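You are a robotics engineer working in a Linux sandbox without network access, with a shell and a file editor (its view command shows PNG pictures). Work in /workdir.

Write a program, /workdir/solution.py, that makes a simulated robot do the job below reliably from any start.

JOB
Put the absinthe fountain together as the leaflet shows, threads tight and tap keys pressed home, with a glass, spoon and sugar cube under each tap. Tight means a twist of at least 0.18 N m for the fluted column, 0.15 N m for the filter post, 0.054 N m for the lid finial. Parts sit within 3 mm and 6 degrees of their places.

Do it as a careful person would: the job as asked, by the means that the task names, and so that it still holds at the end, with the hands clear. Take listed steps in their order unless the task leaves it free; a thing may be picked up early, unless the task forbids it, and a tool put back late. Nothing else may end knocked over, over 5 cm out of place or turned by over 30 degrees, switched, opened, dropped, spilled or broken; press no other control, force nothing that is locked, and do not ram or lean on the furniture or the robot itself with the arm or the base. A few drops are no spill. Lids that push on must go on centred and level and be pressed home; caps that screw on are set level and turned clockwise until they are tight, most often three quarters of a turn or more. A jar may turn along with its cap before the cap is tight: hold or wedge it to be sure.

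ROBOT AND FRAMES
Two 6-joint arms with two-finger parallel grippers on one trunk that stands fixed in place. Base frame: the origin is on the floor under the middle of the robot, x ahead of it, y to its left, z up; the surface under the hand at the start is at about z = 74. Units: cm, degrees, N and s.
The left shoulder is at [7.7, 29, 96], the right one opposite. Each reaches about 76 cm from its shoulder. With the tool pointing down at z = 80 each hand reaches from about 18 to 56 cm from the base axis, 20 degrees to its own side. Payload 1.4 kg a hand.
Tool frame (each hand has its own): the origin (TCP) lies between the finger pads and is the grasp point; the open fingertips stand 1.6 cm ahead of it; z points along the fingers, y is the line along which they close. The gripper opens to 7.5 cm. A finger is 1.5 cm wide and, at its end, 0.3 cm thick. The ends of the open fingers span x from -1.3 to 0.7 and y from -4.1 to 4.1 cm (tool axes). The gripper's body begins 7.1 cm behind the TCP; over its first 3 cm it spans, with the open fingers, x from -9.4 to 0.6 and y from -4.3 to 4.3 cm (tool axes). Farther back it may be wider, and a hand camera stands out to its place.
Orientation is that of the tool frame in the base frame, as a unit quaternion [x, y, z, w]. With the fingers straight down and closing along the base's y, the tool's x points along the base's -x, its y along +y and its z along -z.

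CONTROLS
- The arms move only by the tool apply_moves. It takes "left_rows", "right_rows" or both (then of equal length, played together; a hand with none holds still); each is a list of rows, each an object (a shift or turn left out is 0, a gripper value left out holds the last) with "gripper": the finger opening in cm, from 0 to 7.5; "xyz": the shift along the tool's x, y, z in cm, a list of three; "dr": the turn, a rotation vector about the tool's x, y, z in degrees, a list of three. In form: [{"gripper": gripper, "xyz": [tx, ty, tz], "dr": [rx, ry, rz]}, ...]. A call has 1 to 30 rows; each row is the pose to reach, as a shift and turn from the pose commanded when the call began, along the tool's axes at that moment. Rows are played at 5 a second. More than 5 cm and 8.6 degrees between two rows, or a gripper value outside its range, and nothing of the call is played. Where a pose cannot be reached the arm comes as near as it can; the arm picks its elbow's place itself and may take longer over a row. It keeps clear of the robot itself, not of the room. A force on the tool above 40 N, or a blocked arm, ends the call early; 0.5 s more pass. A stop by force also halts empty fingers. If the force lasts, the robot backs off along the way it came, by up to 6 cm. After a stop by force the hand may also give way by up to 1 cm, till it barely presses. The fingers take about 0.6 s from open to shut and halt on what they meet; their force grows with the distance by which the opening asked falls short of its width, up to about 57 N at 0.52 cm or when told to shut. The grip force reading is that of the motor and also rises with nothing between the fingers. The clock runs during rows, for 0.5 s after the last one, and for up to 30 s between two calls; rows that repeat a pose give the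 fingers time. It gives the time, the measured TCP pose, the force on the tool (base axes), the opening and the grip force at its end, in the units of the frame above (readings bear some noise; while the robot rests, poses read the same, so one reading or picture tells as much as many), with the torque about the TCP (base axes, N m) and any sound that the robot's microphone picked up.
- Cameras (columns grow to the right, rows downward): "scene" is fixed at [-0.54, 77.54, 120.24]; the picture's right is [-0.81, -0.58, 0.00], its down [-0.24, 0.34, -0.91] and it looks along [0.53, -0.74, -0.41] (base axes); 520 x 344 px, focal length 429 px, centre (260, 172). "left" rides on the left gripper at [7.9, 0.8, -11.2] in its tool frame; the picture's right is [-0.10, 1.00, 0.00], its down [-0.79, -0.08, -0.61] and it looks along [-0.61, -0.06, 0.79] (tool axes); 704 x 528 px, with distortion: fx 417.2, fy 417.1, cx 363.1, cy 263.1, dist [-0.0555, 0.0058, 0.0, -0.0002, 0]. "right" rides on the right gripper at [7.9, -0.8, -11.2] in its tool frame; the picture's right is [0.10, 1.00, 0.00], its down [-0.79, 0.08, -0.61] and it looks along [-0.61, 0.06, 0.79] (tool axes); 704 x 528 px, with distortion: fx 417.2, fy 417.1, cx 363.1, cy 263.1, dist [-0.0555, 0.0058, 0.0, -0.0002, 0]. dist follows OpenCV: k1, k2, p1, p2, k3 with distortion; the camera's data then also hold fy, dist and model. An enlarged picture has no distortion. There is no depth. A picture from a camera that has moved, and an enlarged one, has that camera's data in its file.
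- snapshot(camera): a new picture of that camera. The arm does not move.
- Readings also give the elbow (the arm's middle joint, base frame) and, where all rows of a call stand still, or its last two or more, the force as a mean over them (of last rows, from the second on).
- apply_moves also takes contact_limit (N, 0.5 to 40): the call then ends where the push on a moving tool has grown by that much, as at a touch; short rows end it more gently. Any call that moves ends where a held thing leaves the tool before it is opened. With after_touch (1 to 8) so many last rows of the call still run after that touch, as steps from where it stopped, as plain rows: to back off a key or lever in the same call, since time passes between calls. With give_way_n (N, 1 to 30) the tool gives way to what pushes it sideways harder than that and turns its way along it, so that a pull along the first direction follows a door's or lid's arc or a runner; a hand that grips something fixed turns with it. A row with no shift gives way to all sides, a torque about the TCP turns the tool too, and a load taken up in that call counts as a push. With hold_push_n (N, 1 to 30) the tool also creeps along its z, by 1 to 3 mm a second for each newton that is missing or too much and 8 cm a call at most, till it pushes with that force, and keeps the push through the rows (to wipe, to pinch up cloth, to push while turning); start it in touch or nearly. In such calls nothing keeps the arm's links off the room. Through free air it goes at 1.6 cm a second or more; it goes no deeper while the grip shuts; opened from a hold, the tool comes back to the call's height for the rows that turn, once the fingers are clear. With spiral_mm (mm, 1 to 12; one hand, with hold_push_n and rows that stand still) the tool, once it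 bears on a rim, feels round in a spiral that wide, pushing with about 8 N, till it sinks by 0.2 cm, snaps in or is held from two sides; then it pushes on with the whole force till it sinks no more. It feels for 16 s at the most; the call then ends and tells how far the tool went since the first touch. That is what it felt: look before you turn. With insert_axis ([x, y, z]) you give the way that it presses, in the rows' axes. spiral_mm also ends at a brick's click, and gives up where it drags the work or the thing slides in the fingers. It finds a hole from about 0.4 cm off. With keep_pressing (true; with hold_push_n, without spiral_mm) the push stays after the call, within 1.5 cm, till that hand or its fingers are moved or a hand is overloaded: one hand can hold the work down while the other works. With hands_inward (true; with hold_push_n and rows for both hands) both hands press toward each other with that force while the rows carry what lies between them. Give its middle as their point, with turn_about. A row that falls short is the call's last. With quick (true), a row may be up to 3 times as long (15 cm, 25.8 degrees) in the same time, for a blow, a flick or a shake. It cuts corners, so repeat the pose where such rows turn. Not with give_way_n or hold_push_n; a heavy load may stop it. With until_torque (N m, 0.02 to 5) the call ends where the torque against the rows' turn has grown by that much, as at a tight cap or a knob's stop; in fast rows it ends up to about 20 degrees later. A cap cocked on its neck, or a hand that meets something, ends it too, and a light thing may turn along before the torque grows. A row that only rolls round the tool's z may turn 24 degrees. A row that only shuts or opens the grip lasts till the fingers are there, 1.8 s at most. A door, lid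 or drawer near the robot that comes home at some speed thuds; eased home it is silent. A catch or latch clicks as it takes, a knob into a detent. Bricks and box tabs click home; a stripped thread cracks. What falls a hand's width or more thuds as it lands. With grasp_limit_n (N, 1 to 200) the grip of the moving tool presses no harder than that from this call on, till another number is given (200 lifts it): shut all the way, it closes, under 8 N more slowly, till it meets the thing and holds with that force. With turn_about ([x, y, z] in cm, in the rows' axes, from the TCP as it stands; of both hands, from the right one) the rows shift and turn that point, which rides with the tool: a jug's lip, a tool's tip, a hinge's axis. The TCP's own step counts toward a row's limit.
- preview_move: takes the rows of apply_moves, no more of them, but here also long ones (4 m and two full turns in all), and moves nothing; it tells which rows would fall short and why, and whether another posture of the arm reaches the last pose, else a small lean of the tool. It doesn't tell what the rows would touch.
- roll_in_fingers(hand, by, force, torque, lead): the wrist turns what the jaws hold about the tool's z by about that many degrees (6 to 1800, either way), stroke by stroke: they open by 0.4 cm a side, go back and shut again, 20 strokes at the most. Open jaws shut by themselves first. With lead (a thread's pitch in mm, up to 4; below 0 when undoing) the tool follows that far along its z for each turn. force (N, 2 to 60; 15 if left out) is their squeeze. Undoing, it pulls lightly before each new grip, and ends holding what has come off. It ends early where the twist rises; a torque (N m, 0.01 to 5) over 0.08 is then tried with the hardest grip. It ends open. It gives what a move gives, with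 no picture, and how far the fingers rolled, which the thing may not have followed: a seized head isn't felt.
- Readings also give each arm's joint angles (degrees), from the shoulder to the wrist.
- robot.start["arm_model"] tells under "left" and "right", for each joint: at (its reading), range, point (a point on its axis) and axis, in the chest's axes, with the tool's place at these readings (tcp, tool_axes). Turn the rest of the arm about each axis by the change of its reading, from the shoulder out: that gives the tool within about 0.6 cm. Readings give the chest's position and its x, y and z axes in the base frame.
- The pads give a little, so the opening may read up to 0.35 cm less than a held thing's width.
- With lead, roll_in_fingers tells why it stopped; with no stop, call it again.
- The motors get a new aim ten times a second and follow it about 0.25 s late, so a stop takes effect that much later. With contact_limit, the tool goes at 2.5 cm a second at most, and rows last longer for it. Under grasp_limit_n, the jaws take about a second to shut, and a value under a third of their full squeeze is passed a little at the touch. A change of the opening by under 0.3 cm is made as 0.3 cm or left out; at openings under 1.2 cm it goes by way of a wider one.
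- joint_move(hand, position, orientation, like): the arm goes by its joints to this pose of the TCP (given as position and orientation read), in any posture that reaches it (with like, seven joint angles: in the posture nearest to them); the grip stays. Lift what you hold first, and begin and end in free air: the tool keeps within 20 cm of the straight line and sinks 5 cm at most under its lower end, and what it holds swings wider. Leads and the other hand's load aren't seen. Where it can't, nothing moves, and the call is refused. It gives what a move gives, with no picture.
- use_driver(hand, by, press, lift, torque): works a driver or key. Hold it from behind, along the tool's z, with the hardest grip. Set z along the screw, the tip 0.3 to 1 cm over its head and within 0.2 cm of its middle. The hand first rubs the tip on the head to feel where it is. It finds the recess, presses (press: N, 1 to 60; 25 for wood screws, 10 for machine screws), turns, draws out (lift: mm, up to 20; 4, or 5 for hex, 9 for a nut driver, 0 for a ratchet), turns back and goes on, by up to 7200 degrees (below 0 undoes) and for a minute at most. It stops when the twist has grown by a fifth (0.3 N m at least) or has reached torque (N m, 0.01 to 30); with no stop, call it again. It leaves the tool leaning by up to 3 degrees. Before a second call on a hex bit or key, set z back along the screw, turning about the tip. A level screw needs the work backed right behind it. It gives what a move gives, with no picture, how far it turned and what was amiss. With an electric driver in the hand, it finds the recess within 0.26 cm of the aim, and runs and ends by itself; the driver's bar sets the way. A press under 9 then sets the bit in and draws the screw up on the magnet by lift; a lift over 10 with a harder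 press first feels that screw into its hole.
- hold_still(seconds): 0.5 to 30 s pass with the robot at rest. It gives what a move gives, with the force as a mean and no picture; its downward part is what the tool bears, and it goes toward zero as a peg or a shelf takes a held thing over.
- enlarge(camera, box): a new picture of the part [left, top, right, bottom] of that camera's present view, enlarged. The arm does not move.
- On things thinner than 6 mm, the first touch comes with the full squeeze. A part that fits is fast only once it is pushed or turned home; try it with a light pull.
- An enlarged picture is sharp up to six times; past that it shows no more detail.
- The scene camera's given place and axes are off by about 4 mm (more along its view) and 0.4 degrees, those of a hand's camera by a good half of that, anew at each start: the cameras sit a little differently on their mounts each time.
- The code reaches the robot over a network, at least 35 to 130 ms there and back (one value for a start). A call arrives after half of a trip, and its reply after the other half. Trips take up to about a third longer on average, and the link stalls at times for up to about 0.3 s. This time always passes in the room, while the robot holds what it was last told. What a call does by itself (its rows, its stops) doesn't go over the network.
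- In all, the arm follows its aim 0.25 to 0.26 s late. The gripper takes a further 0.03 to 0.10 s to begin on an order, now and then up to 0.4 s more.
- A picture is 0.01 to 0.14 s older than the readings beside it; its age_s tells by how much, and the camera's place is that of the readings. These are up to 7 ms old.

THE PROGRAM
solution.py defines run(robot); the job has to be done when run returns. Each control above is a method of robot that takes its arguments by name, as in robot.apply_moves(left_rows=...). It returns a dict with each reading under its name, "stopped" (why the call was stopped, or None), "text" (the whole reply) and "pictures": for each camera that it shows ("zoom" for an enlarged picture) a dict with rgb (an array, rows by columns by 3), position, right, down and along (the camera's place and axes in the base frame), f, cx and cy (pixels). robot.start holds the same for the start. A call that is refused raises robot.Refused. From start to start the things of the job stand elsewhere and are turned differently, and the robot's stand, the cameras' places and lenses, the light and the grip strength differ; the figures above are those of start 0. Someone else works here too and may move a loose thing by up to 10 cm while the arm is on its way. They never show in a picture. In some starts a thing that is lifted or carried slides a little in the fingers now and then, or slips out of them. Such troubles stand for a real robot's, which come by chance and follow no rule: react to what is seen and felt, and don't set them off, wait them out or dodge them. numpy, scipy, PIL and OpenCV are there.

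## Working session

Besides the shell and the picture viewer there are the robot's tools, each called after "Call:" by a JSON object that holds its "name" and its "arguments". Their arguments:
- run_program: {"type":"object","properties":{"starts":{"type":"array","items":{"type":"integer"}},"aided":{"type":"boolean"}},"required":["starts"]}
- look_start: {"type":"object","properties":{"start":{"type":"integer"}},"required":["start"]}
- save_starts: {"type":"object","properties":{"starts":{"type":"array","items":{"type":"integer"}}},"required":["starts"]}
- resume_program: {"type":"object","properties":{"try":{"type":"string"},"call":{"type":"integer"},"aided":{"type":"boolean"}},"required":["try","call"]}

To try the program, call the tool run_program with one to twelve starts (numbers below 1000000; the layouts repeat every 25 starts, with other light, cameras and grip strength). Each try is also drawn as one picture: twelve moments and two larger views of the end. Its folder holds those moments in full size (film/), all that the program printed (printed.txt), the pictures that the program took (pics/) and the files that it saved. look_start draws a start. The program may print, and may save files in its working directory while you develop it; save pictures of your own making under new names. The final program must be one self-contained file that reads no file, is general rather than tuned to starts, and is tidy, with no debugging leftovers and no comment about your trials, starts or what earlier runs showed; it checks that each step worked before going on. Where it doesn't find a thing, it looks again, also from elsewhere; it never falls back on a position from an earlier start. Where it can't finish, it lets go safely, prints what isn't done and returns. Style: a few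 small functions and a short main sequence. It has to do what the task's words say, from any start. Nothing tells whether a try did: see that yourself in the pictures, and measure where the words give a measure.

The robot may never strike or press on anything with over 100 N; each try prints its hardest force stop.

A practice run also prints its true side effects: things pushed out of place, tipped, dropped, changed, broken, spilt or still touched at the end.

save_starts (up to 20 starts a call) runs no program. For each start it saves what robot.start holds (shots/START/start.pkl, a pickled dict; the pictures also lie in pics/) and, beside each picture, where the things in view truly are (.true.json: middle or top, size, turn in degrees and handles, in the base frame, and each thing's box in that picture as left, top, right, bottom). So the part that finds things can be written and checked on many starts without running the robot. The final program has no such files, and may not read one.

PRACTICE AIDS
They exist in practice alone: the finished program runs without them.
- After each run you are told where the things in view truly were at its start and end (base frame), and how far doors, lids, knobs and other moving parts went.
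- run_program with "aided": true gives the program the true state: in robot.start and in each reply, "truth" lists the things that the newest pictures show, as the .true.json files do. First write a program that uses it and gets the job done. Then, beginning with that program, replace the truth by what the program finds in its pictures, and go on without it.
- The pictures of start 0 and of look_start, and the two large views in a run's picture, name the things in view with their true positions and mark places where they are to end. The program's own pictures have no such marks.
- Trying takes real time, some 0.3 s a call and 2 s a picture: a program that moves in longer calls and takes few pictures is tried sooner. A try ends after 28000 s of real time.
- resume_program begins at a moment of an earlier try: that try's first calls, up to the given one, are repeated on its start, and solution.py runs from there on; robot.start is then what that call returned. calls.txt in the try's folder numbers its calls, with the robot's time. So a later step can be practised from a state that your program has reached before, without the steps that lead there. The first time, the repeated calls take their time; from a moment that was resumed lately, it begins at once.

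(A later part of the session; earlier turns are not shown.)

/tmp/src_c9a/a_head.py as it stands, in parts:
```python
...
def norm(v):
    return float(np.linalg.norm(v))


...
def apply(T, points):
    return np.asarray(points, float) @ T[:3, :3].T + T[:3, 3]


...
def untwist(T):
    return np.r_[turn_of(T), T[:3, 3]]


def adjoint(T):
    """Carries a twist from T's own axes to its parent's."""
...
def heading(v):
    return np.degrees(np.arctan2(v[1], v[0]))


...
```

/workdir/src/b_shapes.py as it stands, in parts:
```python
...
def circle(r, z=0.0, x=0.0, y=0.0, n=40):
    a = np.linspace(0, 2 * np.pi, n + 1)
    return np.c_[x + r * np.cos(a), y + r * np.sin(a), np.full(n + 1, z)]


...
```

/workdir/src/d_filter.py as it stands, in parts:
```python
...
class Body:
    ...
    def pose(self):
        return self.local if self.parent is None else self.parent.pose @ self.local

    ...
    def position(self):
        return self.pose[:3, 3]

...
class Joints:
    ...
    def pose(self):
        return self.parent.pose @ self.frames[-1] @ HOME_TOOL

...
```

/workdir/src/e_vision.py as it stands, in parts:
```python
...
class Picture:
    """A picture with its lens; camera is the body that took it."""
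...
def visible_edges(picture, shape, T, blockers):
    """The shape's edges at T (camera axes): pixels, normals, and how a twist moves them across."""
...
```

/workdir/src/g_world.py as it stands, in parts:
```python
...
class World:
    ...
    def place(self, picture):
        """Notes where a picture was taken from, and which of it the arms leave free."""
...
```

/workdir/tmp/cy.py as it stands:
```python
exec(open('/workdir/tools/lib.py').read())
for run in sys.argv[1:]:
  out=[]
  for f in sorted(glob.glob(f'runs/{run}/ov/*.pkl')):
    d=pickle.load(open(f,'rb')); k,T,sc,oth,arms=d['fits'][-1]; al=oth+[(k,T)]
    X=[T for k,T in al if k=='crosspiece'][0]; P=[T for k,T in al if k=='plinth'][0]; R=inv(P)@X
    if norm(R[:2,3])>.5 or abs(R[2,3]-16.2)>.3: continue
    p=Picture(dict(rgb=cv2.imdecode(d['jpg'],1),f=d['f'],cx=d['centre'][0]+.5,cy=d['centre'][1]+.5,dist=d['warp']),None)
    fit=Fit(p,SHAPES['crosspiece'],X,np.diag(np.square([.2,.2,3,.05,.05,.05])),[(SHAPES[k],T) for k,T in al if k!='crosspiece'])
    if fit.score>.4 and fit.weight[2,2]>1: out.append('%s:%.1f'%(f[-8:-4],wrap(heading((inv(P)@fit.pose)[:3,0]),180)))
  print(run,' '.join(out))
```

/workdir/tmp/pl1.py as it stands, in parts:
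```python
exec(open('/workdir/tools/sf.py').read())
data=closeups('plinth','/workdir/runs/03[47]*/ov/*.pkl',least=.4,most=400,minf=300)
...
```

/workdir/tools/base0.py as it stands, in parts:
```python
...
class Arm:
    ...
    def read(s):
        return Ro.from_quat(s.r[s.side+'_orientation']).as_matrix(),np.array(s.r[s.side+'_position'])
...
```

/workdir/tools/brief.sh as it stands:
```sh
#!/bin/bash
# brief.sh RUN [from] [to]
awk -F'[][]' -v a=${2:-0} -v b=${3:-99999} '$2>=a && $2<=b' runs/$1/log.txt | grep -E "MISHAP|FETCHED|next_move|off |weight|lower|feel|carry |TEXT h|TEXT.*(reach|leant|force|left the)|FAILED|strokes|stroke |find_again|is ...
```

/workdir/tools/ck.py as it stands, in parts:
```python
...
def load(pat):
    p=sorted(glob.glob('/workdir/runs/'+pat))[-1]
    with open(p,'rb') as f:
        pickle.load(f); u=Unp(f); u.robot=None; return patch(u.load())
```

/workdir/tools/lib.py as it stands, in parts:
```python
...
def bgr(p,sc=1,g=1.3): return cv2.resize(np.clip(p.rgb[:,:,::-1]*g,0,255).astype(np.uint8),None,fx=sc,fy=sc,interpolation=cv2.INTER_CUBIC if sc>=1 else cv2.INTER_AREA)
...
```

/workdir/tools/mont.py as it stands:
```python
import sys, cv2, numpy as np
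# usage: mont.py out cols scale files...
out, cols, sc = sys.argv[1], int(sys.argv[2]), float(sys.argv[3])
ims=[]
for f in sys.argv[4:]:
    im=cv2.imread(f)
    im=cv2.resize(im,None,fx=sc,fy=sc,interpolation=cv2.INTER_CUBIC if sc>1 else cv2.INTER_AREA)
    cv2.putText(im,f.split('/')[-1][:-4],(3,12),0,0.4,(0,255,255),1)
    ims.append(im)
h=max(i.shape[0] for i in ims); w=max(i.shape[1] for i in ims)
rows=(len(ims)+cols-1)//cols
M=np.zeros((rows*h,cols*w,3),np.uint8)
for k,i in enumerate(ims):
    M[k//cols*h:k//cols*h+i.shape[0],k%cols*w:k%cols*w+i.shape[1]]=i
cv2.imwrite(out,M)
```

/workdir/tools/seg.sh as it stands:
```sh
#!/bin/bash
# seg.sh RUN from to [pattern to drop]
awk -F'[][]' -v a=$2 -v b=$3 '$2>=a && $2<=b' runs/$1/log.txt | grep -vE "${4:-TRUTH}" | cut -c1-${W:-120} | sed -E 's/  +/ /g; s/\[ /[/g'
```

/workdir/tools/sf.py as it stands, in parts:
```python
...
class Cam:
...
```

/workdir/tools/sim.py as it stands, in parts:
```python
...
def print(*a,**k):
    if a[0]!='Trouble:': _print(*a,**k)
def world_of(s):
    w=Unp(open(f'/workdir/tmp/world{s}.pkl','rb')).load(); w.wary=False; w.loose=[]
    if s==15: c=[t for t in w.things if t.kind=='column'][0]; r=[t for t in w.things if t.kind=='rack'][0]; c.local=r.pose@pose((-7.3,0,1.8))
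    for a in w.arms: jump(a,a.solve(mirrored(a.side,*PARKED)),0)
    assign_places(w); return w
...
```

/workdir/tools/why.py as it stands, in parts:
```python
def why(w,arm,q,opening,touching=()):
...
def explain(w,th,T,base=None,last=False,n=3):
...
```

```bash
cd /workdir; export OMP_NUM_THREADS=1 OPENBLAS_NUM_THREADS=1; cat tools/ck.py | head -20; cat > tmp/st.py <<'E'
import sys; A=sys.argv[1:]; sys.argv=sys.argv[:1]
exec(open('/workdir/tools/ck.py').read())
for a in A:
    w=load(a); print(a)
    for p in w.parts:
        if p.kind in SETTING and p.parent is p.place.base:
            T=inv(w.plinth.pose)@p.pose; print('  ',p.kind,'rel plinth',T[:3,3].round(2),'yaw %.1f'%heading(T[:3,0]),'seat',p.place.seat[:2,3].round(2),'off',untwist(inv(p.place.pose)@p.pose).round(2))
E
python3 tmp/st.py '041_start12/ck_spoon_1043*' '041_start12/ck_sugar_1087*' '041_start11/ck_sugar_1253*' | grep -v saucer; tools/seg.sh 041_start12 1052 1064 "TRUTH|slide"
```

```text
exec(open('/workdir/tools/dev.py').read())
DEV['log']=sys.stdout
def load(pat):
    p=sorted(glob.glob('/workdir/runs/'+pat))[-1]
    with open(p,'rb') as f:
        pickle.load(f); u=Unp(f); u.robot=None; return patch(u.load())
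041_start12/ck_spoon_1043*
   glass rel plinth [9.96 0.03 1.44] yaw -0.0 seat [-0.   -0.03] off [-0.02  0.01 -0.   -0.04 -0.03  0.08]
   glass rel plinth [-10.02  -0.02   1.51] yaw -0.0 seat [0.   0.02] off [-0.13  0.12 -0.   -0.04  0.02  0.15]
   spoon rel plinth [ 9.93 -0.19 11.98] yaw 88.9 seat [ 0.03 -0.08] off [ 0.18 -0.09 -1.11 -0.17  0.04  0.04]
   spoon rel plinth [-10.03  -0.08  11.98] yaw 90.0 seat [ 0.02 -0.01] off [ 0.02 -0.02  0.04 -0.08  0.06 -0.03]
041_start12/ck_sugar_1087*
   glass rel plinth [9.93 0.01 1.42] yaw -0.0 seat [-0.   -0.03] off [-0.03  0.02 -0.   -0.06 -0.05  0.06]
   glass rel plinth [-10.01  -0.03   1.51] yaw -0.0 seat [0.   0.02] off [-0.13  0.13 -0.   -0.03  0.01  0.15]
   spoon rel plinth [ 9.89 -0.46 11.94] yaw 88.8 seat [ 0.03 -0.08] off [ 0.18 -0.09 -1.16 -0.42  0.06  0.02]
   spoon rel plinth [-10.02  -0.08  11.98] yaw 90.0 seat [ 0.02 -0.01] off [ 0.02 -0.02  0.03 -0.08  0.06 -0.03]
   sugar rel plinth [10.   -0.29 12.12] yaw 88.7 seat [ 0.1  -0.03] off [ 0.06 -1.02 -0.13  0.08 -0.07 -0.02]
041_start11/ck_sugar_1253*
   glass rel plinth [9.81 0.16 1.46] yaw -0.0 seat [0.   0.05] off [ 0.08  0.17 -0.   -0.11  0.11  0.06]
   glass rel plinth [-10.12  -0.05   1.45] yaw -0.0 seat [0.04 0.  ] off [ 0.04  0.04  0.   -0.1  -0.06  0.08]
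   spoon rel plinth [10.23 -0.19 11.9 ] yaw 91.5 seat [ 0.09 -0.07] off [ 0.05 -0.13  1.52 -0.29 -0.33 -0.06]
   spoon rel plinth [-10.13  -0.06  11.92] yaw 90.1 seat [0.12 0.01] off [ 0.26  0.06  0.11 -0.    0.12 -0.02]
   sugar rel plinth [10.14 -0.04 12.11] yaw 91.3 seat [-0.    0.04] off [-0.06 -0.49 -0.2   0.16  0.05  0.01]
[1052] grip right (0, 6) -> 1.54 10.5N
[1053] grip right (0,) -> 1.54 9.5N
[1055] see right sugar 0.77/0.70 n=72 shift [-0.02 -0. 0.03] turn 2.5
[1055] weight sugar -0.04 in hand off [-0.63 2.03 1.43 -0.26 0.04 -0.15]
[1056] travel right to [47.5 16.14 88.89] miss [0.54 -0.26 -0.05] 1.0deg
[1057] see right spoon 0.67/0.69 n=206 shift [-0.11 -0.16 0.06] turn 0.6
[1057] see right sugar 0.77/0.73 n=81 shift [0.01 -0.22 0.12] turn 3.6
[1058] see left spoon 0.74/0.56 n=127 shift [0.14 -0.04 -0.05] turn 0.2
[1058] see left sugar 0.75/0.73 n=73 shift [-0.4 0.01 0. ] turn 0.2
[1059] see scene spoon 0.57/0.39 n=160 shift [-0.08 0.02 -0.06] turn 0.2
[1059] see scene sugar 0.61/0.55 n=66 shift [-0.05 0. 0.02] turn 0.6
```

```bash
cd /workdir; python3 tools/mont.py tmp/m.png 3 0.6 runs/041_start12/ov/{1075,1076,1085,1086}.jpg runs/041_start11/ov/{1251,1252}.jpg; tools/seg.sh 041_start11 1238 1253 "TRUTH|slide" | grep -E "lower|feel|align|125[12]"
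```

```text
[1245] align [0.11 0.15 0.03 0.03 0.01 0.02]
[1246] lower to -0.15 () got 0.02 lateral [0.09 0.08]
[1247] lower to 0.00 (0, 0.4) got 0.00 lateral [-0.02 0.05]
[1251] see right spoon 0.66/0.55 n=106 shift [0.14 0.04 -0.04] turn 0.2
[1251] see right sugar 0.76/0.71 n=114 shift [-0.05 -0.03 0.08] turn 0.8
[1252] see left spoon 0.76/0.66 n=106 shift [0.17 -0.02 0.01] turn 0.1
[1252] see left sugar 0.62/0.63 n=114 shift [-0.13 -0.01 0.03] turn 0.9
[1252] carry sugar off [-0.06 -0.49 -0.2 0.16 0.05 0.01]
```

View /workdir/tmp/m.png

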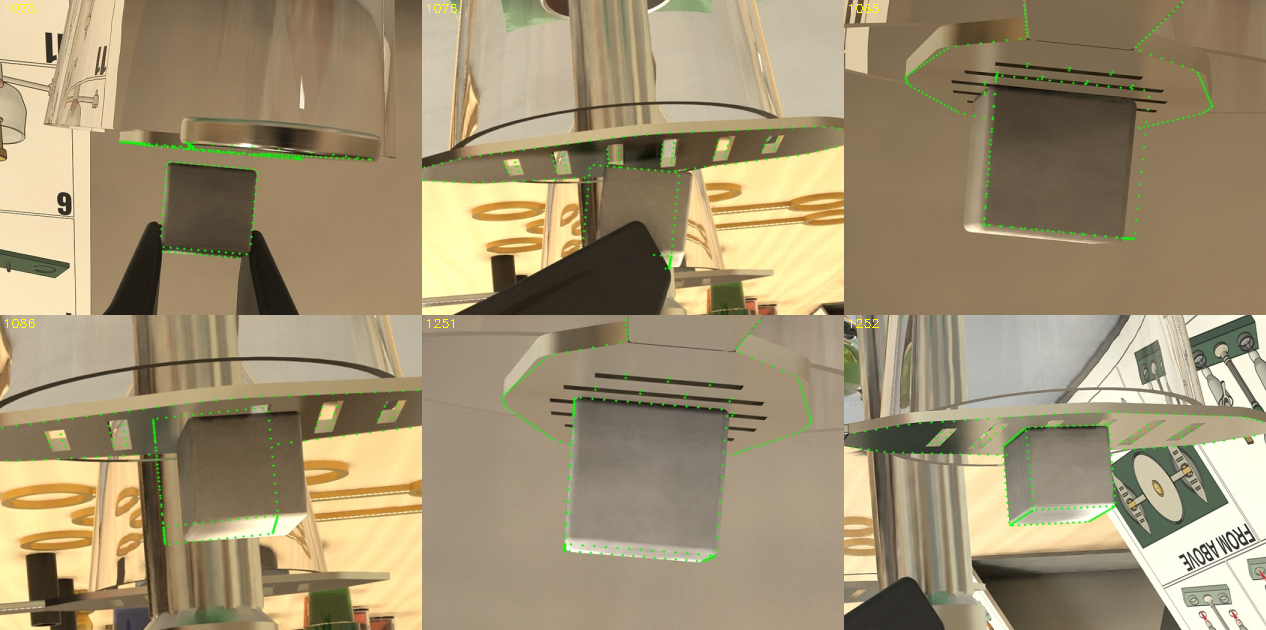

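```bash
cd /workdir; export OMP_NUM_THREADS=1 OPENBLAS_NUM_THREADS=1; cat > tmp/su.py <<'E'
import sys; A=sys.argv[1:]; sys.argv=sys.argv[:1]
exec(open('/workdir/tools/ck.py').read()); exec(open('/workdir/tools/why.py').read())
for a in A:
    w=load(a); print(a)
    s=[p for p in w.parts if p.kind=='sugar' and p.parent][0]
    explain(w,s,s.pose,n=3)
E
python3 tmp/su.py '041_start12/ck_sugar_1087*' '041_start13/ck_sugar_1224*'; tools/seg.sh 041_start13 1160 1224 | grep -E "lower|feel|align" | cut -c1-60 | paste -sd'|'; grep -nE "MISHAP|next_move spoon|grip .*\(0" runs/041_start14/log.txt | grep -A12 "next_move spoon" | cut -c1-110 | head -20
```

```text
041_start12/ck_sugar_1087*
sugar [49.01 16.18 86.12] head 178
    left fit k2 pitch 33 head -92 slack 14 room 0.18 [  1.  42.  79.  62.  33. -91.] fing-other 0.7 fing-crosspiece 0.8 fing-key 1.0
    left fit k2 pitch 34 head -2 slack 38 room 0.15 [ 23.  12. 131. -16. 108.  13.] l2-other -0.5 l3-other -0.4 fing-other -0.4
    right fit k2 pitch 34 head -2 slack 4 room 0.15 [ 58.  67.  33.  43. 135.  44.] fing-crosspiece 0.4 palm-bowl 0.6 fing-bowl 0.9
041_start13/ck_sugar_1224*
sugar [55.57 -3.5  86.16] head -180
    right fit k2 pitch 32 head 0 slack 40 room 0.08 [ 36.  35.  98.  -4. 120.  21.] l3-other -0.6 l2-other -0.5 palm-other -0.3
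    left fit k2 pitch 32 head 0 slack 38 room 0.08 [ 42.  43.  81.   7. 124.  27.] fing-crosspiece 0.2 palm-bowl 0.5 fing-key 0.7
    left fit k2 pitch 33 head -89 slack 17 room 0.04 [ 22.  57.  52.  39.  39. -52.] fing-crosspiece 0.6 fing-key 0.8 fing-glass 1.7
[1178] align [-0.03 0.05 -0.14 -0.04 -0.02 -0.1 ]|[1179] lower to -0.15 () got 0.14 lateral [0.06 -0.24]|[1180] lower to 0.00 (0, 0.4) got 0.27 lateral [-0.08 -0.18]|[1181] feel_round 0.30 got 0.42 lateral [-0.1 -0.35]|[1182] lower to -0.15 () got 0.37 lateral [-0.09 -0.34]|[1183] lower to 0.00 (0, 0.4) got 0.48 lateral [-0.07 -0.33]|[1184] feel_round 0.55 got 0.87 lateral [-0.09 -0.59]|[1185] lower to -0.15 () got 0.76 lateral [-0.11 -0.67]|[1186] lower to 0.00 (0, 0.4) got 0.83 lateral [-0.17 -0.66]|[1210] align [-0.2 0.17 -0.08 -0.04 -0.04 0.02]|[1211] lower to -0.15 () got 0.05 lateral [-0.08 -0.07]|[1212] lower to 0.00 (0, 0.4) got 0.36 lateral [-0.24 -0.2 ]|[1213] feel_round 0.30 got 0.24 lateral [-0.04 -0.2 ]|[1214] lower to -0.15 () got -0.09 lateral [-0.01 -0.15]|[1215] lower to 0.00 (0, 0.4) got 0.30 lateral [-0.04 -0.24]|[1216] feel_round 0.55 got 0.07 lateral [-0.17 -0.05]|[1217] lower to -0.15 () got 0.16 lateral [-0.21 -0.07]|[1218] lower to 0.00 (0, 0.4) got 0.07 lateral [-0.09 -0.04]
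1083:[933] next_move spoon right move pitch 56 merit -5.9 to [40.8  -3.06 85.96]
1090:[942] grip right (0, 20) -> 0.09 51.2N
1091:[943] grip right (0,) -> 0.09 50.8N
1109:[943] MISHAP missed the spoon ['attempt', 'mount', 'mount', 'carry', 'pick', 'pick']
1144:[991] next_move spoon right move pitch 56 merit -5.7 to [40.78 -3.08 85.98]
1152:[999] grip right (0, 20) -> 0.09 42.3N
1153:[1000] grip right (0,) -> 0.09 42.3N
1171:[1000] MISHAP missed the spoon ['attempt', 'mount', 'mount', 'carry', 'pick', 'pick']
1206:[1052] next_move spoon right move pitch 53 merit -7.6 to [40.78 -3.09 85.98]
1215:[1061] grip right (0, 20) -> 0.09 51.5N
1216:[1062] grip right (0,) -> 0.09 51.2N
1234:[1062] MISHAP missed the spoon ['attempt', 'mount', 'mount', 'carry', 'pick', 'pick']
1287:[1113] MISHAP found no way to move the spoon ['attempt', 'mount', 'mount', 'next_move']
1307:[1115] MISHAP found no way to move the spoon ['attempt', 'mount', 'mount', 'next_move']
1327:[1117] MISHAP found no way to move the spoon ['attempt', 'mount', 'mount', 'next_move']
1347:[1119] MISHAP found no way to move the spoon ['attempt', 'mount', 'mount', 'next_move']
1367:[1121] MISHAP found no way to move the spoon ['attempt', 'mount', 'mount', 'next_move']
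1387:[1123] MISHAP found no way to move the spoon ['attempt', 'mount', 'mount', 'next_move']
1407:[1125] MISHAP found no way to move the spoon ['attempt', 'mount', 'mount', 'next_move']
1427:[1127] MISHAP found no way to move the spoon ['attempt', 'mount', 'mount', 'next_move']
```

```bash
cd /workdir; cat tools/jt.py; python3 tools/jt.py 041_start13 1176 1187 0 | cut -c1-200; tools/seg.sh 041_start13 1176 1187 | grep slide | cut -c1-120
```

```text
import sys,numpy as np
np.set_printoptions(precision=1,suppress=True,linewidth=200,floatmode='fixed')
for l in open(f'/workdir/runs/{sys.argv[1]}/joints.txt'):
    p=l.split(); q0,qm,want,got,cmd,read,b=np.array(p[3:],float).reshape(7,6)
    if int(sys.argv[2])<=int(p[0])<=int(sys.argv[3]) and abs(want-got).max()>=float(sys.argv[4]): print(p[0],p[1][0],p[2],'want',want.round(),'err',want-got,'cmd-read',cmd-read,'bias',b)
1176 l 2 want [ 43.0  43.0  84.0   2.0 127.0  26.0] err [ 0.0 -0.1 -0.1  0.3  0.2  0.1] cmd-read [-0.1 -0.4 -0.9 -1.6  1.0  0.5] bias [-0.3 -0.1 -0.6 -2.1  0.6  0.2]
1179 l 3 want [ 43.0  43.0  85.0   1.0 127.0  26.0] err [ 0.0  0.1  0.0  0.5 -0.6 -0.2] cmd-read [-0.3  0.3 -0.4 -1.6  0.3  0.2] bias [-0.2 -0.2 -0.6 -2.0  0.7  0.2]
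1180 l 2 want [ 43.0  43.0  85.0   2.0 127.0  26.0] err [-0.1 -0.0  0.1  0.4 -0.5  0.0] cmd-read [-0.3 -0.4 -0.7 -1.4  0.0  0.0] bias [-0.2 -0.2 -0.6 -2.0  0.7  0.2]
1181 l 28 want [ 43.0  43.0  85.0   2.0 127.0  26.0] err [-0.0  0.0  0.4  0.4 -0.5 -0.2] cmd-read [ 0.0  0.0 -0.5 -1.3  0.3  0.2] bias [-0.2 -0.2 -0.6 -2.0  0.7  0.2]
1182 l 4 want [ 43.0  43.0  85.0   1.0 127.0  26.0] err [-0.0  0.1  0.5  0.2 -0.5 -0.1] cmd-read [-0.3  0.3  0.1 -1.5  0.0 -0.1] bias [-0.2 -0.2 -0.6 -2.0  0.7  0.2]
1183 l 3 want [ 43.0  43.0  85.0   2.0 127.0  26.0] err [-0.0 -0.0  0.8 -0.3 -0.5 -0.1] cmd-read [-0.3 -0.3  0.3 -2.0  0.0 -0.0] bias [-0.2 -0.2 -0.6 -2.0  0.7  0.2]
1184 l 28 want [ 43.0  43.0  85.0   2.0 127.0  26.0] err [ 0.1  0.1  0.5  0.6 -0.5 -0.4] cmd-read [-0.1  0.4 -0.4 -1.2  0.3 -0.0] bias [-0.2 -0.2 -0.6 -2.0  0.7  0.2]
1185 l 6 want [ 43.0  43.0  85.0   1.0 127.0  26.0] err [ 0.1  0.3  0.3  1.2 -0.6  0.0] cmd-read [-0.0  0.6 -0.2 -0.6 -0.1  0.0] bias [-0.2 -0.2 -0.6 -2.0  0.7  0.2]
1186 l 4 want [ 43.0  43.0  85.0   2.0 127.0  26.0] err [ 0.1  0.2  0.4  1.1 -0.4 -0.1] cmd-read [-0.0  0.5 -0.1 -0.7  0.1  0.2] bias [-0.2 -0.2 -0.6 -2.0  0.7  0.2]
1187 l 3 want [ 43.0  43.0  84.0   2.0 127.0  26.0] err [ 0.1  0.0  0.3  1.3 -0.5  0.0] cmd-read [ 0.0 -0.4 -0.3 -0.5  0.0  0.0] bias [-0.2 -0.2 -0.6 -2.0  0.7  0.2]
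[1176] slide left miss [0.03 -0.02 -0.1 ] 0.1deg (1.0,) F[-2.9 2.9 -1.6]
[1179] slide left miss [0.2 0.05 0.27] 1.0deg (0.25, 0) F[-8.8 7.7 1. ]
[1180] slide left miss [0.12 -0.08 0.25] 0.7deg (0.4, 0) F[-7.3 6.4 -2. ]
[1182] slide left miss [0.26 -0.09 0.5 ] 1.0deg (0.25, 0) F[-2.6 2.3 -0.2]
[1183] slide left miss [0.24 -0.07 0.46] 0.7deg (0.4, 0) F[-2. 1.6 -0.6]
[1185] slide left miss [0.5 -0.1 0.87] 1.9deg (0.25, 0) F[-5.6 4.9 1. ]
[1186] slide left miss [0.48 -0.15 0.8 ] 1.8deg (0.4, 0) F[-2.8 2.1 0.9]
[1187] slide left miss [0.48 -0.12 0.58] 1.7deg (0.4,) F[7.7 -8.1 -1.1]
```

```bash
cd /workdir; tools/seg.sh 041_start14 933 947 | head -24; ls runs/041_start14/ov | awk '$1>"0930" && $1<"0950"' | grep jpg | paste -sd' '; ls runs/041_start14/film | paste -sd' '
```

```text
[933] CHECKPOINT glass
[933] next_move spoon right move pitch 56 merit -5.9 to [40.8 -3.06 85.96]
[936] travel right to [20.94 -28.63 79.78] miss [0.07 0.35 0.02] 0.3deg
[937] see right spoon 0.64/0.33 n=113 shift [-0.15 -0.06 0.08] turn 0.3
[938] see left spoon 0.70/0.58 n=206 shift [0.14 -0.15 -0.01] turn 0.1
[939] slide right miss [0.02 0.13 0.13] 0.4deg (1.0,) F[0.3 0.8 0. ]
[940] see right spoon 0.64/0.44 n=112 shift [-0.02 0.01 -0.02] turn 0.2
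[941] slide right miss [0.09 0.03 0.05] 0.2deg (1.0,) F[3.3 0. -1.3]
[942] grip right (0, 20) -> 0.09 51.2N
[943] grip right (0,) -> 0.09 50.8N
[943] carry FAILED missed the spoon
[943] MISHAP missed the spoon ['attempt', 'mount', 'mount', 'carry', 'pick', 'pick']
[945] grip right (2.5,) -> 2.48 0.0N
[946] slide right miss [0.15 0.02 -0.02] 0.7deg (0.7,) F[0.2 0.5 -1.1]
[947] see left plinth 0.61/0.57 n=202 shift [0.01 -0.03 -0.06] turn 0.0
0931.jpg 0932.jpg 0937.jpg 0938.jpg 0940.jpg 0947.jpg
00_0s.png 01_56s.png 02_129s.png 03_192s.png 04_311s.png 05_488s.png 06_755s.png 07_994s.png 08_1227s.png 09_1435s.png 10_1764s.png 11_2131s.png
```

```bash
cd /workdir; python3 tools/mont.py tmp/m.png 3 0.6 runs/041_start14/ov/{0937,0938,0940}.jpg $(ls runs/041_start14/ov/*.jpg | awk -F/ '$4>"0990" && $4<"1000"'); grep -A17 "^\[943\] carry" runs/041_start14/log.txt | grep -E "spoon|rack"; grep -A17 "^\[1000\] carry" runs/041_start14/log.txt | grep -E "spoon"
```

```text
[943] carry FAILED missed the spoon
[943]   TRUTH slotted spoon [19.5, -22.8, 76.5] -104.0 56 [73.7, 79.4]
[943]   TRUTH slotted spoon [24.3, -23.2, 75.6] -96.0 0 [75.5, 75.7]
[943] MISHAP missed the spoon ['attempt', 'mount', 'mount', 'carry', 'pick', 'pick']
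[1000] carry FAILED missed the spoon
[1000]   TRUTH slotted spoon [20.5, -22.7, 76.4] -110.0 56 [73.8, 79.0]
[1000]   TRUTH slotted spoon [24.3, -23.2, 75.6] -96.0 0 [75.5, 75.7]
[1000] MISHAP missed the spoon ['attempt', 'mount', 'mount', 'carry', 'pick', 'pick']
```

View /workdir/tmp/m.png

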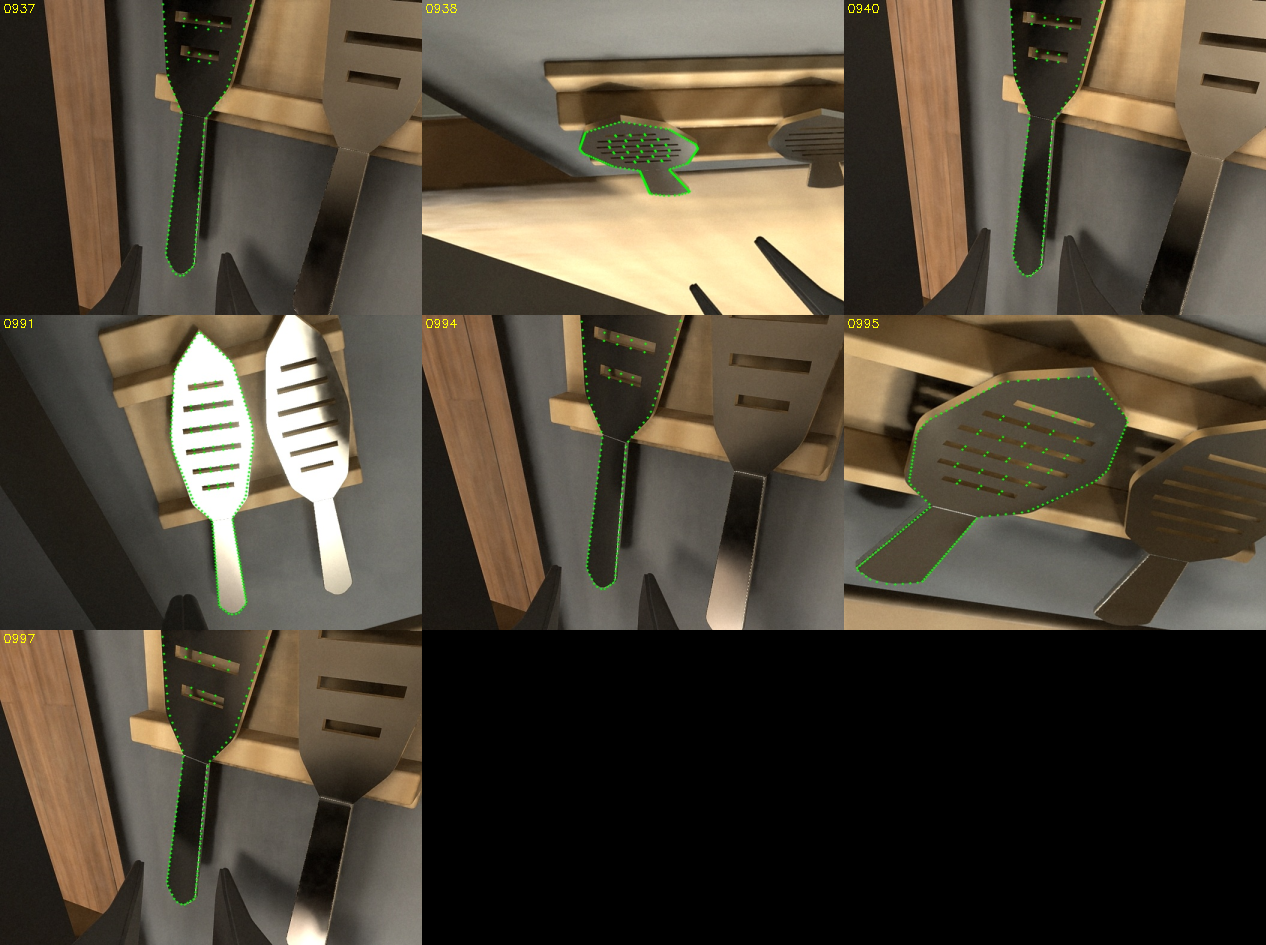

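```bash
cd /workdir; export OMP_NUM_THREADS=1 OPENBLAS_NUM_THREADS=1; for r in runs/03[3-9]_* runs/041_*; do grep -hE "next_move spoon|weight spoon" $r/log.txt 2>/dev/null | sed -E 's/.*next_move spoon \w+ (\w+) pitch ([0-9]+).*/\1\2/; s/.*in hand off \[ *([-0-9.]+) +([-0-9.]+).*/(\1,\2)/' | paste -sd' '; done | grep . | paste -sd'|'; cat > tmp/sp.py <<'E'
import sys; sys.argv=sys.argv[:1]
exec(open('/workdir/tools/sim.py').read().split("if __name__")[0])
for s in range(20):
    w=world_of(s); sp=min((t for t in w.things if t.kind=='spoon'),key=lambda t:t.position[0]); a=w.arms[1]
    print(s,'%.1f/%.1f(%.1f)'%(sp.position[0],apply(sp.pose,(8.2,0,0))[0],(a.shoulder.position-a.origin[:3,3])[0]),end='  ')
E
python3 tmp/sp.py
```

```text
fit60 (-0.59,0.3) fit60 (0.62,0.08)|fit66 (-0.65,0.02) fit51 (-0.26,0.24) fit60 (0.05,0.36)|move84 (-0.29,2.16) fit51 (0.33,0.15) fit70 (-0.38,-0.18)|fit66 (-1.4,0.17)|fit66 (-0.8,0.02) fit63 (-0.11,0.76) fit51 (0.42,-0.15)|move84 (1.32,2.72) fit46 (-0.1,-0.09) fit70 (0.55,-0.51)|move84 (0.95,1.94) fit44 (-0.93,-0.25) fit60 (-0.13,0.26) fit51 (0.29,-0.07)|move84 (0.13,1.87) fit51 (-0.12,0.27) fit70 (-1.01,0.44)|move56 move56 move53|move84 (0.98,1.59) fit55 (-0.07,-0.) move84 (-0.51,2.18) fit51 (0.3,-1.7)|fit60 (-0.22,0.41) fit60 (-0.2,0.1)|fit60 (-0.07,0.28) fit51 (-0.89,-0.06) fit60 (-0.59,0.41)
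0 34.0/34.6(0.4)  1 31.3/31.3(0.3)  2 30.6/30.7(-0.1)  3 28.7/28.6(-1.0)  4 19.7/19.5(-1.0)  5 22.1/23.1(-2.8)  6 21.5/21.3(-0.8)  7 24.0/25.4(-0.2)  8 40.5/40.4(2.8)  9 37.4/37.4(-0.1)  10 26.9/27.2(0.4)  11 33.9/34.4(-0.5)  12 28.8/31.2(0.0)  13 31.8/30.9(0.3)  14 19.6/18.8(0.2)  15 22.1/22.1(0.6)  16 25.2/25.4(0.2)  17 23.9/23.8(-2.0)  18 28.8/28.0(-1.0)  19 23.2/22.3(-0.5)  
```

```bash
cd /workdir; export OMP_NUM_THREADS=1 OPENBLAS_NUM_THREADS=1; for s in 10 11 12 13 14 16 17 18; do echo -n "$s: "; python3 tmp/cy.py 041_start$s 2>&1 | paste -sd' ' | cut -c1-230; done; for s in 10 16; do tools/brief.sh 041_start$s | grep -E "CK (post|finial|column)done" | sed -E 's/\[[0-9]+\] TEXT[^|]*\|//g; s/\[[0-9]+\] play FAILED[^|]*\|//g' | cut -c1-420; done
```

```text
10: 041_start10 0277:1.0 0278:1.4 0293:0.7 0294:1.1 0295:0.5 0299:0.3 0300:1.0 0304:0.5 0305:1.0 0311:1.2 0312:1.0 0317:0.7 0328:1.4 0329:1.1 0336:1.3 0341:1.3 0349:1.3 0350:0.9 0355:1.3 0362:1.2 0399:1.1 0400:1.1 0407:1.1 0414:1.3 04
11: 041_start11 0348:1.1 0349:0.8 0363:0.5 0364:0.9 0365:1.0 0371:0.1 0372:4.8 0374:-0.1 0381:1.8 0382:1.0 0387:2.1 0397:1.0 0398:1.0 0404:-0.1 0405:1.0 0411:0.1 0412:1.0 0418:-0.2 0419:1.0 0426:1.0 0444:1.7 0445:0.9 0452:1.5 0459:1.4
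12: 041_start12 0253:1.0 0254:0.7 0270:1.6 0271:0.9 0272:1.4 0278:-2.8 0279:0.8 0282:-2.5 0283:0.9 0289:-1.9 0290:0.9 0296:0.5 0306:0.9 0307:1.1 0314:0.8 0323:0.7 0365:1.2 0388:1.4 0390:0.8 0402:0.9 0403:1.7 0413:0.8 0414:1.3 0424:0.8
13: 041_start13 0261:1.5 0262:1.3 0278:1.6 0279:1.6 0280:1.1 0286:1.6 0287:1.6 0293:1.0 0294:1.6 0300:0.9 0301:1.6 0307:1.0 0308:1.6 0316:0.0 0317:-0.9 0322:-0.4 0334:0.4 0335:-1.3 0342:-1.8 0346:-1.7 0353:-0.1 0393:-1.1 0455:-1.4 051
14: 041_start14 0261:2.5 0262:2.4 0279:1.9 0280:2.3 0281:1.6 0287:0.6 0288:2.3 0290:3.1 0291:2.3 0297:-1.2 0298:2.4 0313:2.3 0314:1.8 0320:2.3 0329:2.5 0417:2.1 0427:2.5 0428:1.6 0433:2.5 0437:2.5 0443:2.0 0444:2.4 0451:2.4 0464:2.1 0
16: 041_start16 0310:1.4 0311:1.3 0325:1.0 0326:1.2 0327:1.1 0330:1.2 0331:1.2 0333:1.2 0334:1.2 0342:1.6 0343:1.3 0349:1.3 0359:1.7 0360:1.2 0367:1.7 0374:1.7 0376:1.9 0377:1.7 0384:1.6 0425:1.3 0433:3.2 0435:3.5 0442:3.5 0448:1.1 04
17: 041_start17 0264:1.3 0265:0.9 0279:1.2 0280:1.2 0281:1.3 0287:1.3 0288:1.2 0291:1.3 0292:1.1 0298:0.5 0299:1.1 0304:1.1 0314:1.2 0315:1.2 0321:1.2 0322:1.2 0324:1.8 0325:1.2 0332:1.5 0372:0.9 0373:-2.8 0378:1.3 0385:1.3 0392:1.4 0
18: 041_start18 0256:1.7 0257:1.5 0272:1.0 0273:1.1 0274:1.3 0280:1.9 0281:1.2 0287:0.5 0288:1.2 0305:1.3 0306:1.4 0313:1.3 0320:1.6 0363:1.0 0377:0.8 0390:1.1 0403:1.7 0414:1.9 0425:1.8 0436:1.0 0447:1.7 0458:1.0 0470:0.0 0716:-2.9 0
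[151] plan_strokes right pitch 46 arc [ 12 -126]|0:0.52|0:0.47|0:0.42|0:0.37|0:0.32|0:0.28|0:0.23|0:0.18|0:0.13|0:0.08|1:0.05|1:0.06|[210] off column [-0.03 0.1 -0. -0.01 0.01 0.06]|[211] CK columndone
[422] plan_strokes right pitch 46 arc [360 240]|0:0.71|0:0.67|0:0.63|0:0.61|0:0.57|0:0.53|0:0.46|0:0.42|0:0.38|0:0.35|0:0.31|0:0.27|0:0.22|0:0.18|0:0.14|0:0.09|0:0.05|0:0.01|1:-0.00|1:0.00|[510] off post [ 0.09 -0.12 -0. 0. 0.01 0. ]|[511] CK postdone
[611] plan_strokes right pitch 18 arc [ -6 -120]|0:0.28|0:0.25|0:0.22|0:0.17|0:0.14|0:0.11|0:0.08|0:0.04|0:0.01|1:0.00|0:-0.01|1:-0.01|[666] off finial [-0.02 -0.07 0. -0. 0.01 0. ]|[667] CK finialdone
[163] plan_strokes left pitch 44 arc [306 168]|0:0.52|0:0.47|0:0.42|0:0.38|0:0.33|0:0.28|0:0.19|0:0.15|0:0.10|0:0.05|1:0.03|1:0.04|[222] off column [-0.15 -0.06 0. 0.02 0. 0.04]|[223] CK columndone
[450] plan_strokes left pitch 51 arc [300 174]|0:0.74|0:0.70|0:0.66|0:0.59|0:0.55|0:0.50|0:0.44|0:0.40|0:0.35|0:0.34|0:0.29|0:0.25|0:0.19|0:0.15|0:0.11|0:0.07|0:0.02|1:0.01|1:0.00|[532] off post [-0.11 -0.09 -0. 0.01 0. 0.01]|[533] CK postdone
[614] plan_strokes left pitch 22 arc [300 174]|0:0.28|0:0.24|0:0.21|0:0.16|0:0.13|0:0.09|0:0.03|0:0.00|0:0.00|1:0.00|0:0.00|1:0.00|[677] off finial [-0.03 -0.16 -0. 0.01 0.01 0.01]|[678] CK finialdone
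```

```bash
cd /workdir; export OMP_NUM_THREADS=1 OPENBLAS_NUM_THREADS=1; for s in 10 12 16 18; do echo -n "$s: "; grep -E "CHECKPOINT (post|finial|lid)" runs/041_start$s/log.txt | sed 's/ CHECKPOINT //' | paste -sd' '; python3 tmp/cy.py 041_start$s 2>&1 | tr ' ' '\n' | awk -F: '$1>420 && $1<780 && NF==2' | paste -sd' ' | cut -c1-420; done
```

```text
10: [384]post [422]post [511]postdone [538]lid [611]finial [667]finialdone
0426:2.0 0428:1.6 0440:0.7 0451:0.8 0462:0.5 0473:1.0 0484:1.2 0495:2.3 0501:-3.9 0516:1.0 0726:-4.6 0727:-4.1 0728:-4.1 0732:-4.4 0733:-4.2 0739:-3.8 0740:-4.1 0744:-4.2 0745:-4.1 0747:-4.3 0754:-4.3 0755:-4.0 0775:-3.3 0776:-4.0
12: [348]post [384]post [473]postdone [508]lid [578]finial [630]finialdone
0424:0.8 0425:1.4 0435:0.6 0436:1.5 0446:0.5 0447:1.3 0457:0.2 0458:0.8 0463:-0.9 0464:-0.3 0667:-3.8 0668:-2.8 0674:-3.5 0680:-3.5 0688:-5.1 0694:-5.2 0695:-3.1 0697:-4.6 0703:-3.9 0704:-3.7 0723:-2.0 0724:-3.1 0725:-3.2 0727:-1.7 0728:-3.5 0736:-0.7 0737:-3.1 0740:-1.8 0741:-3.0 0743:-1.9 0749:-1.9 0750:-3.1
16: [409]post [450]post [533]postdone [565]lid [614]finial [678]finialdone
0425:1.3 0433:3.2 0435:3.5 0442:3.5 0448:1.1 0455:2.0 0468:1.3 0479:1.5 0490:1.5 0501:1.5 0512:1.4 0524:1.9 0556:-1.5 0741:-4.4 0742:-3.5 0747:-4.1 0757:-4.7 0763:-4.8 0764:-3.4 0767:-3.5 0775:-3.5 0776:-3.3
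18: [347]post [385]post [479]postdone [533]lid [608]finial [661]finialdone
0425:1.8 0436:1.0 0447:1.7 0458:1.0 0470:0.0 0716:-2.9 0717:-2.0 0718:-1.2 0724:-2.7 0725:-2.0 0733:-3.3 0734:-3.0 0740:-3.2 0741:-2.5 0743:-3.6 0751:-2.6 0752:-2.5
```

```bash
cd /workdir; python3 - <<'E'
import cv2
im=cv2.imread('runs/041_start10/film.png'); print(im.shape)
h=im.shape[0]; cv2.imwrite('tmp/m.png',im[int(h*.52):])
E
```

```text
(1000, 1280, 3)
```

View /workdir/tmp/m.png

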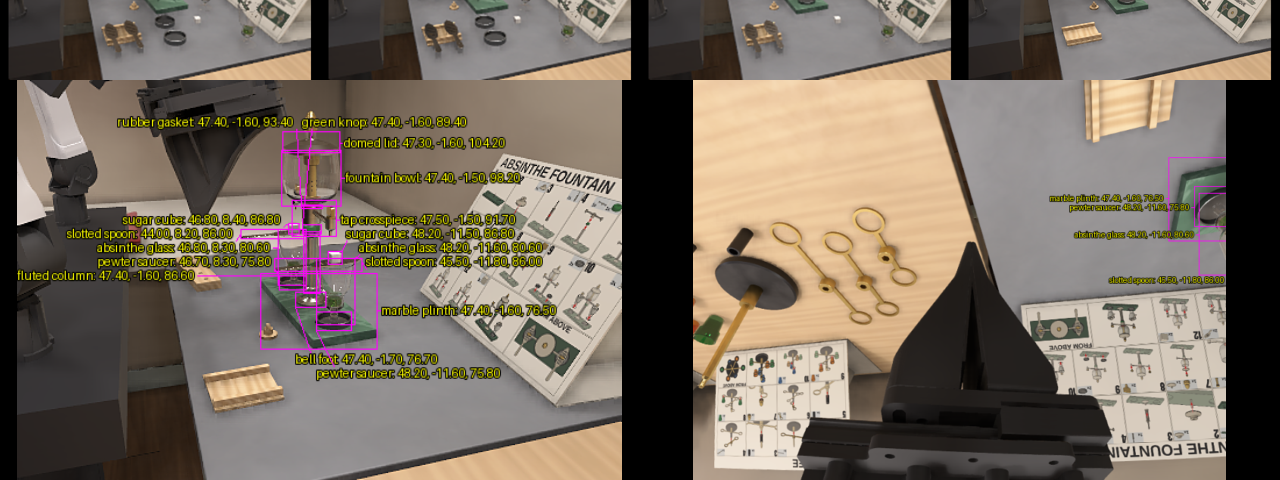

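```bash
cd /workdir
head -12 tools/sf.py | cut -c1-260
```

```text
# shape fitting on saved close-ups: data=closeups(kind); tune(make,params,data); sheet(shape,data,out)
exec(open('/workdir/tools/lib.py').read())
class Cam:
    def __init__(s,k): s.kind=k
def closeups(kind,pat='/workdir/runs/*/ov/*.pkl',least=0.3,most=24,minf=700,keep=lambda T,cam:True):
    out=[]
    for f in sorted(glob.glob(pat)):
        d=pickle.load(open(f,'rb'))
        for k,T,score,others,arms in d['fits']:
            if k==kind and score>least and d['f']>minf and keep(T,d['pose']):
                out.append((f,d,T,others,arms))
    out=[out[i] for i in np.unique(np.linspace(0,len(out)-1,most).astype(int))] if out else []
```

```bash
cd /workdir; export OMP_NUM_THREADS=1 OPENBLAS_NUM_THREADS=1; sed -n 13,22p tools/sf.py | cut -c1-330
```

```text
    res=[]
    for f,d,T,others,arms in out:
        p=Picture(dict(rgb=cv2.imdecode(d['jpg'],1),f=d['f'],cx=d['centre'][0]+.5,cy=d['centre'][1]+.5,dist=d['warp']),Cam(d['cam']))
        own=[FINGERS[1],FINGERS[-1],PALM]; full=own+[STALK]+list(LINKS.values())
        shapes=own+full if d['cam']=='left' else full+own
        p.name=f.split('/')[-3][:3]+'_'+f.split('/')[-3].split('start')[1]+'_'+f[-8:-4]; p.pose=d['pose']
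        res.append([p,T,[(SHAPES[k],X) for k,X in others if norm(X[:3,3]-T[:3,3])<14]+list(zip(shapes,arms[-10:]))])
    return res
def refit(shape,data,sp=(1,1,1,.1,.1,.1)):
    sc=[]
```

```bash
cd /workdir; export OMP_NUM_THREADS=1 OPENBLAS_NUM_THREADS=1; cat > tmp/wide.py <<'E'
exec(open('/workdir/tools/sf.py').read())
n=collections.Counter(); hits=[]; ims=[]
for f in sorted(glob.glob('/workdir/runs/041_*/ov/*.pkl')):
    d=pickle.load(open(f,'rb'))
    for k,T,score,others,arms in d['fits']:
        if k=='plinth' or not 0<score<.55 or d['f']<500: continue
        p=Picture(dict(rgb=cv2.imdecode(d['jpg'],1),f=d['f'],cx=d['centre'][0]+.5,cy=d['centre'][1]+.5,dist=d['warp']),Cam(d['cam']))
        own=[FINGERS[1],FINGERS[-1],PALM]; full=own+[STALK]+list(LINKS.values())
        shapes=own+full if d['cam']=='left' else full+own if d['cam']=='right' else full+full
        bl=[(SHAPES[j],X) for j,X in others if norm(X[:3,3]-T[:3,3])<25]+list(zip(shapes,arms[-10:]))*(d['cam']!='scene')
        sh=SHAPES[k]; A=adjoint(pose(sh.middle))
        if sh.round: A[2]=0
        base=Fit(p,sh,T,1e-5*np.eye(6),bl).score
        w=Fit(p,sh,T,A@np.diag(np.square([3,3,3,.25,.25,.25]))@A.T,bl); n[k]+=1
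        if w.score>max(base,score)+.12 and w.score>.5:
            px=[visible_edges(p,sh,X,bl)[0] for X in(T,w.pose)]
            hits.append((k,f[19:25]+f[25:27]+f[-8:-4],d['cam'][0],round(score,2),round(w.score,2),len(px[1])))
            im=bgr(p)
            for P,c in zip(px,((0,0,255),(0,255,0))):
                for u in P: cv2.circle(im,tuple(u.astype(int)),2,c,-1)
            cv2.putText(im,'%s %.2f>%.2f'%(k,score,w.score),(5,40),0,1.4,(255,0,0),3); ims.append((w.score-score,w.score,cv2.resize(im,(256,192),interpolation=cv2.INTER_AREA)))
print(n); print(collections.Counter(h[0] for h in hits)); print(collections.Counter(h[0] for h in hits if h[4]>.6 and h[4]>h[3]+.15))
ims=[i for g,s,i in sorted(ims,key=lambda x:-x[1])]; ims=[ims[i] for i in np.unique(np.linspace(0,len(ims)-1,20).astype(int))]; ims+=[ims[0]*0]*(20-len(ims))
cv2.imwrite('tmp/m.png',np.vstack([np.hstack(ims[i:i+5]) for i in range(0,20,5)]))
E
time python3 tmp/wide.py
```

```text
Counter({'lid': 156, 'glass': 114, 'column': 106, 'bowl': 64, 'post': 53, 'saucer': 49, 'crosspiece': 41, 'foot': 31, 'spoon': 26, 'key': 25, 'sugar': 21, 'finial': 20, 'knop': 10})
Counter({'spoon': 20, 'column': 17, 'key': 14, 'bowl': 13, 'crosspiece': 7, 'glass': 7, 'sugar': 5, 'saucer': 4, 'post': 4, 'lid': 3, 'foot': 3})
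Counter({'spoon': 15, 'key': 11, 'column': 6, 'bowl': 5, 'crosspiece': 5, 'glass': 5, 'sugar': 5, 'post': 3, 'lid': 1})
real	0m26.285s
user	0m25.531s
sys	0m0.424s
```

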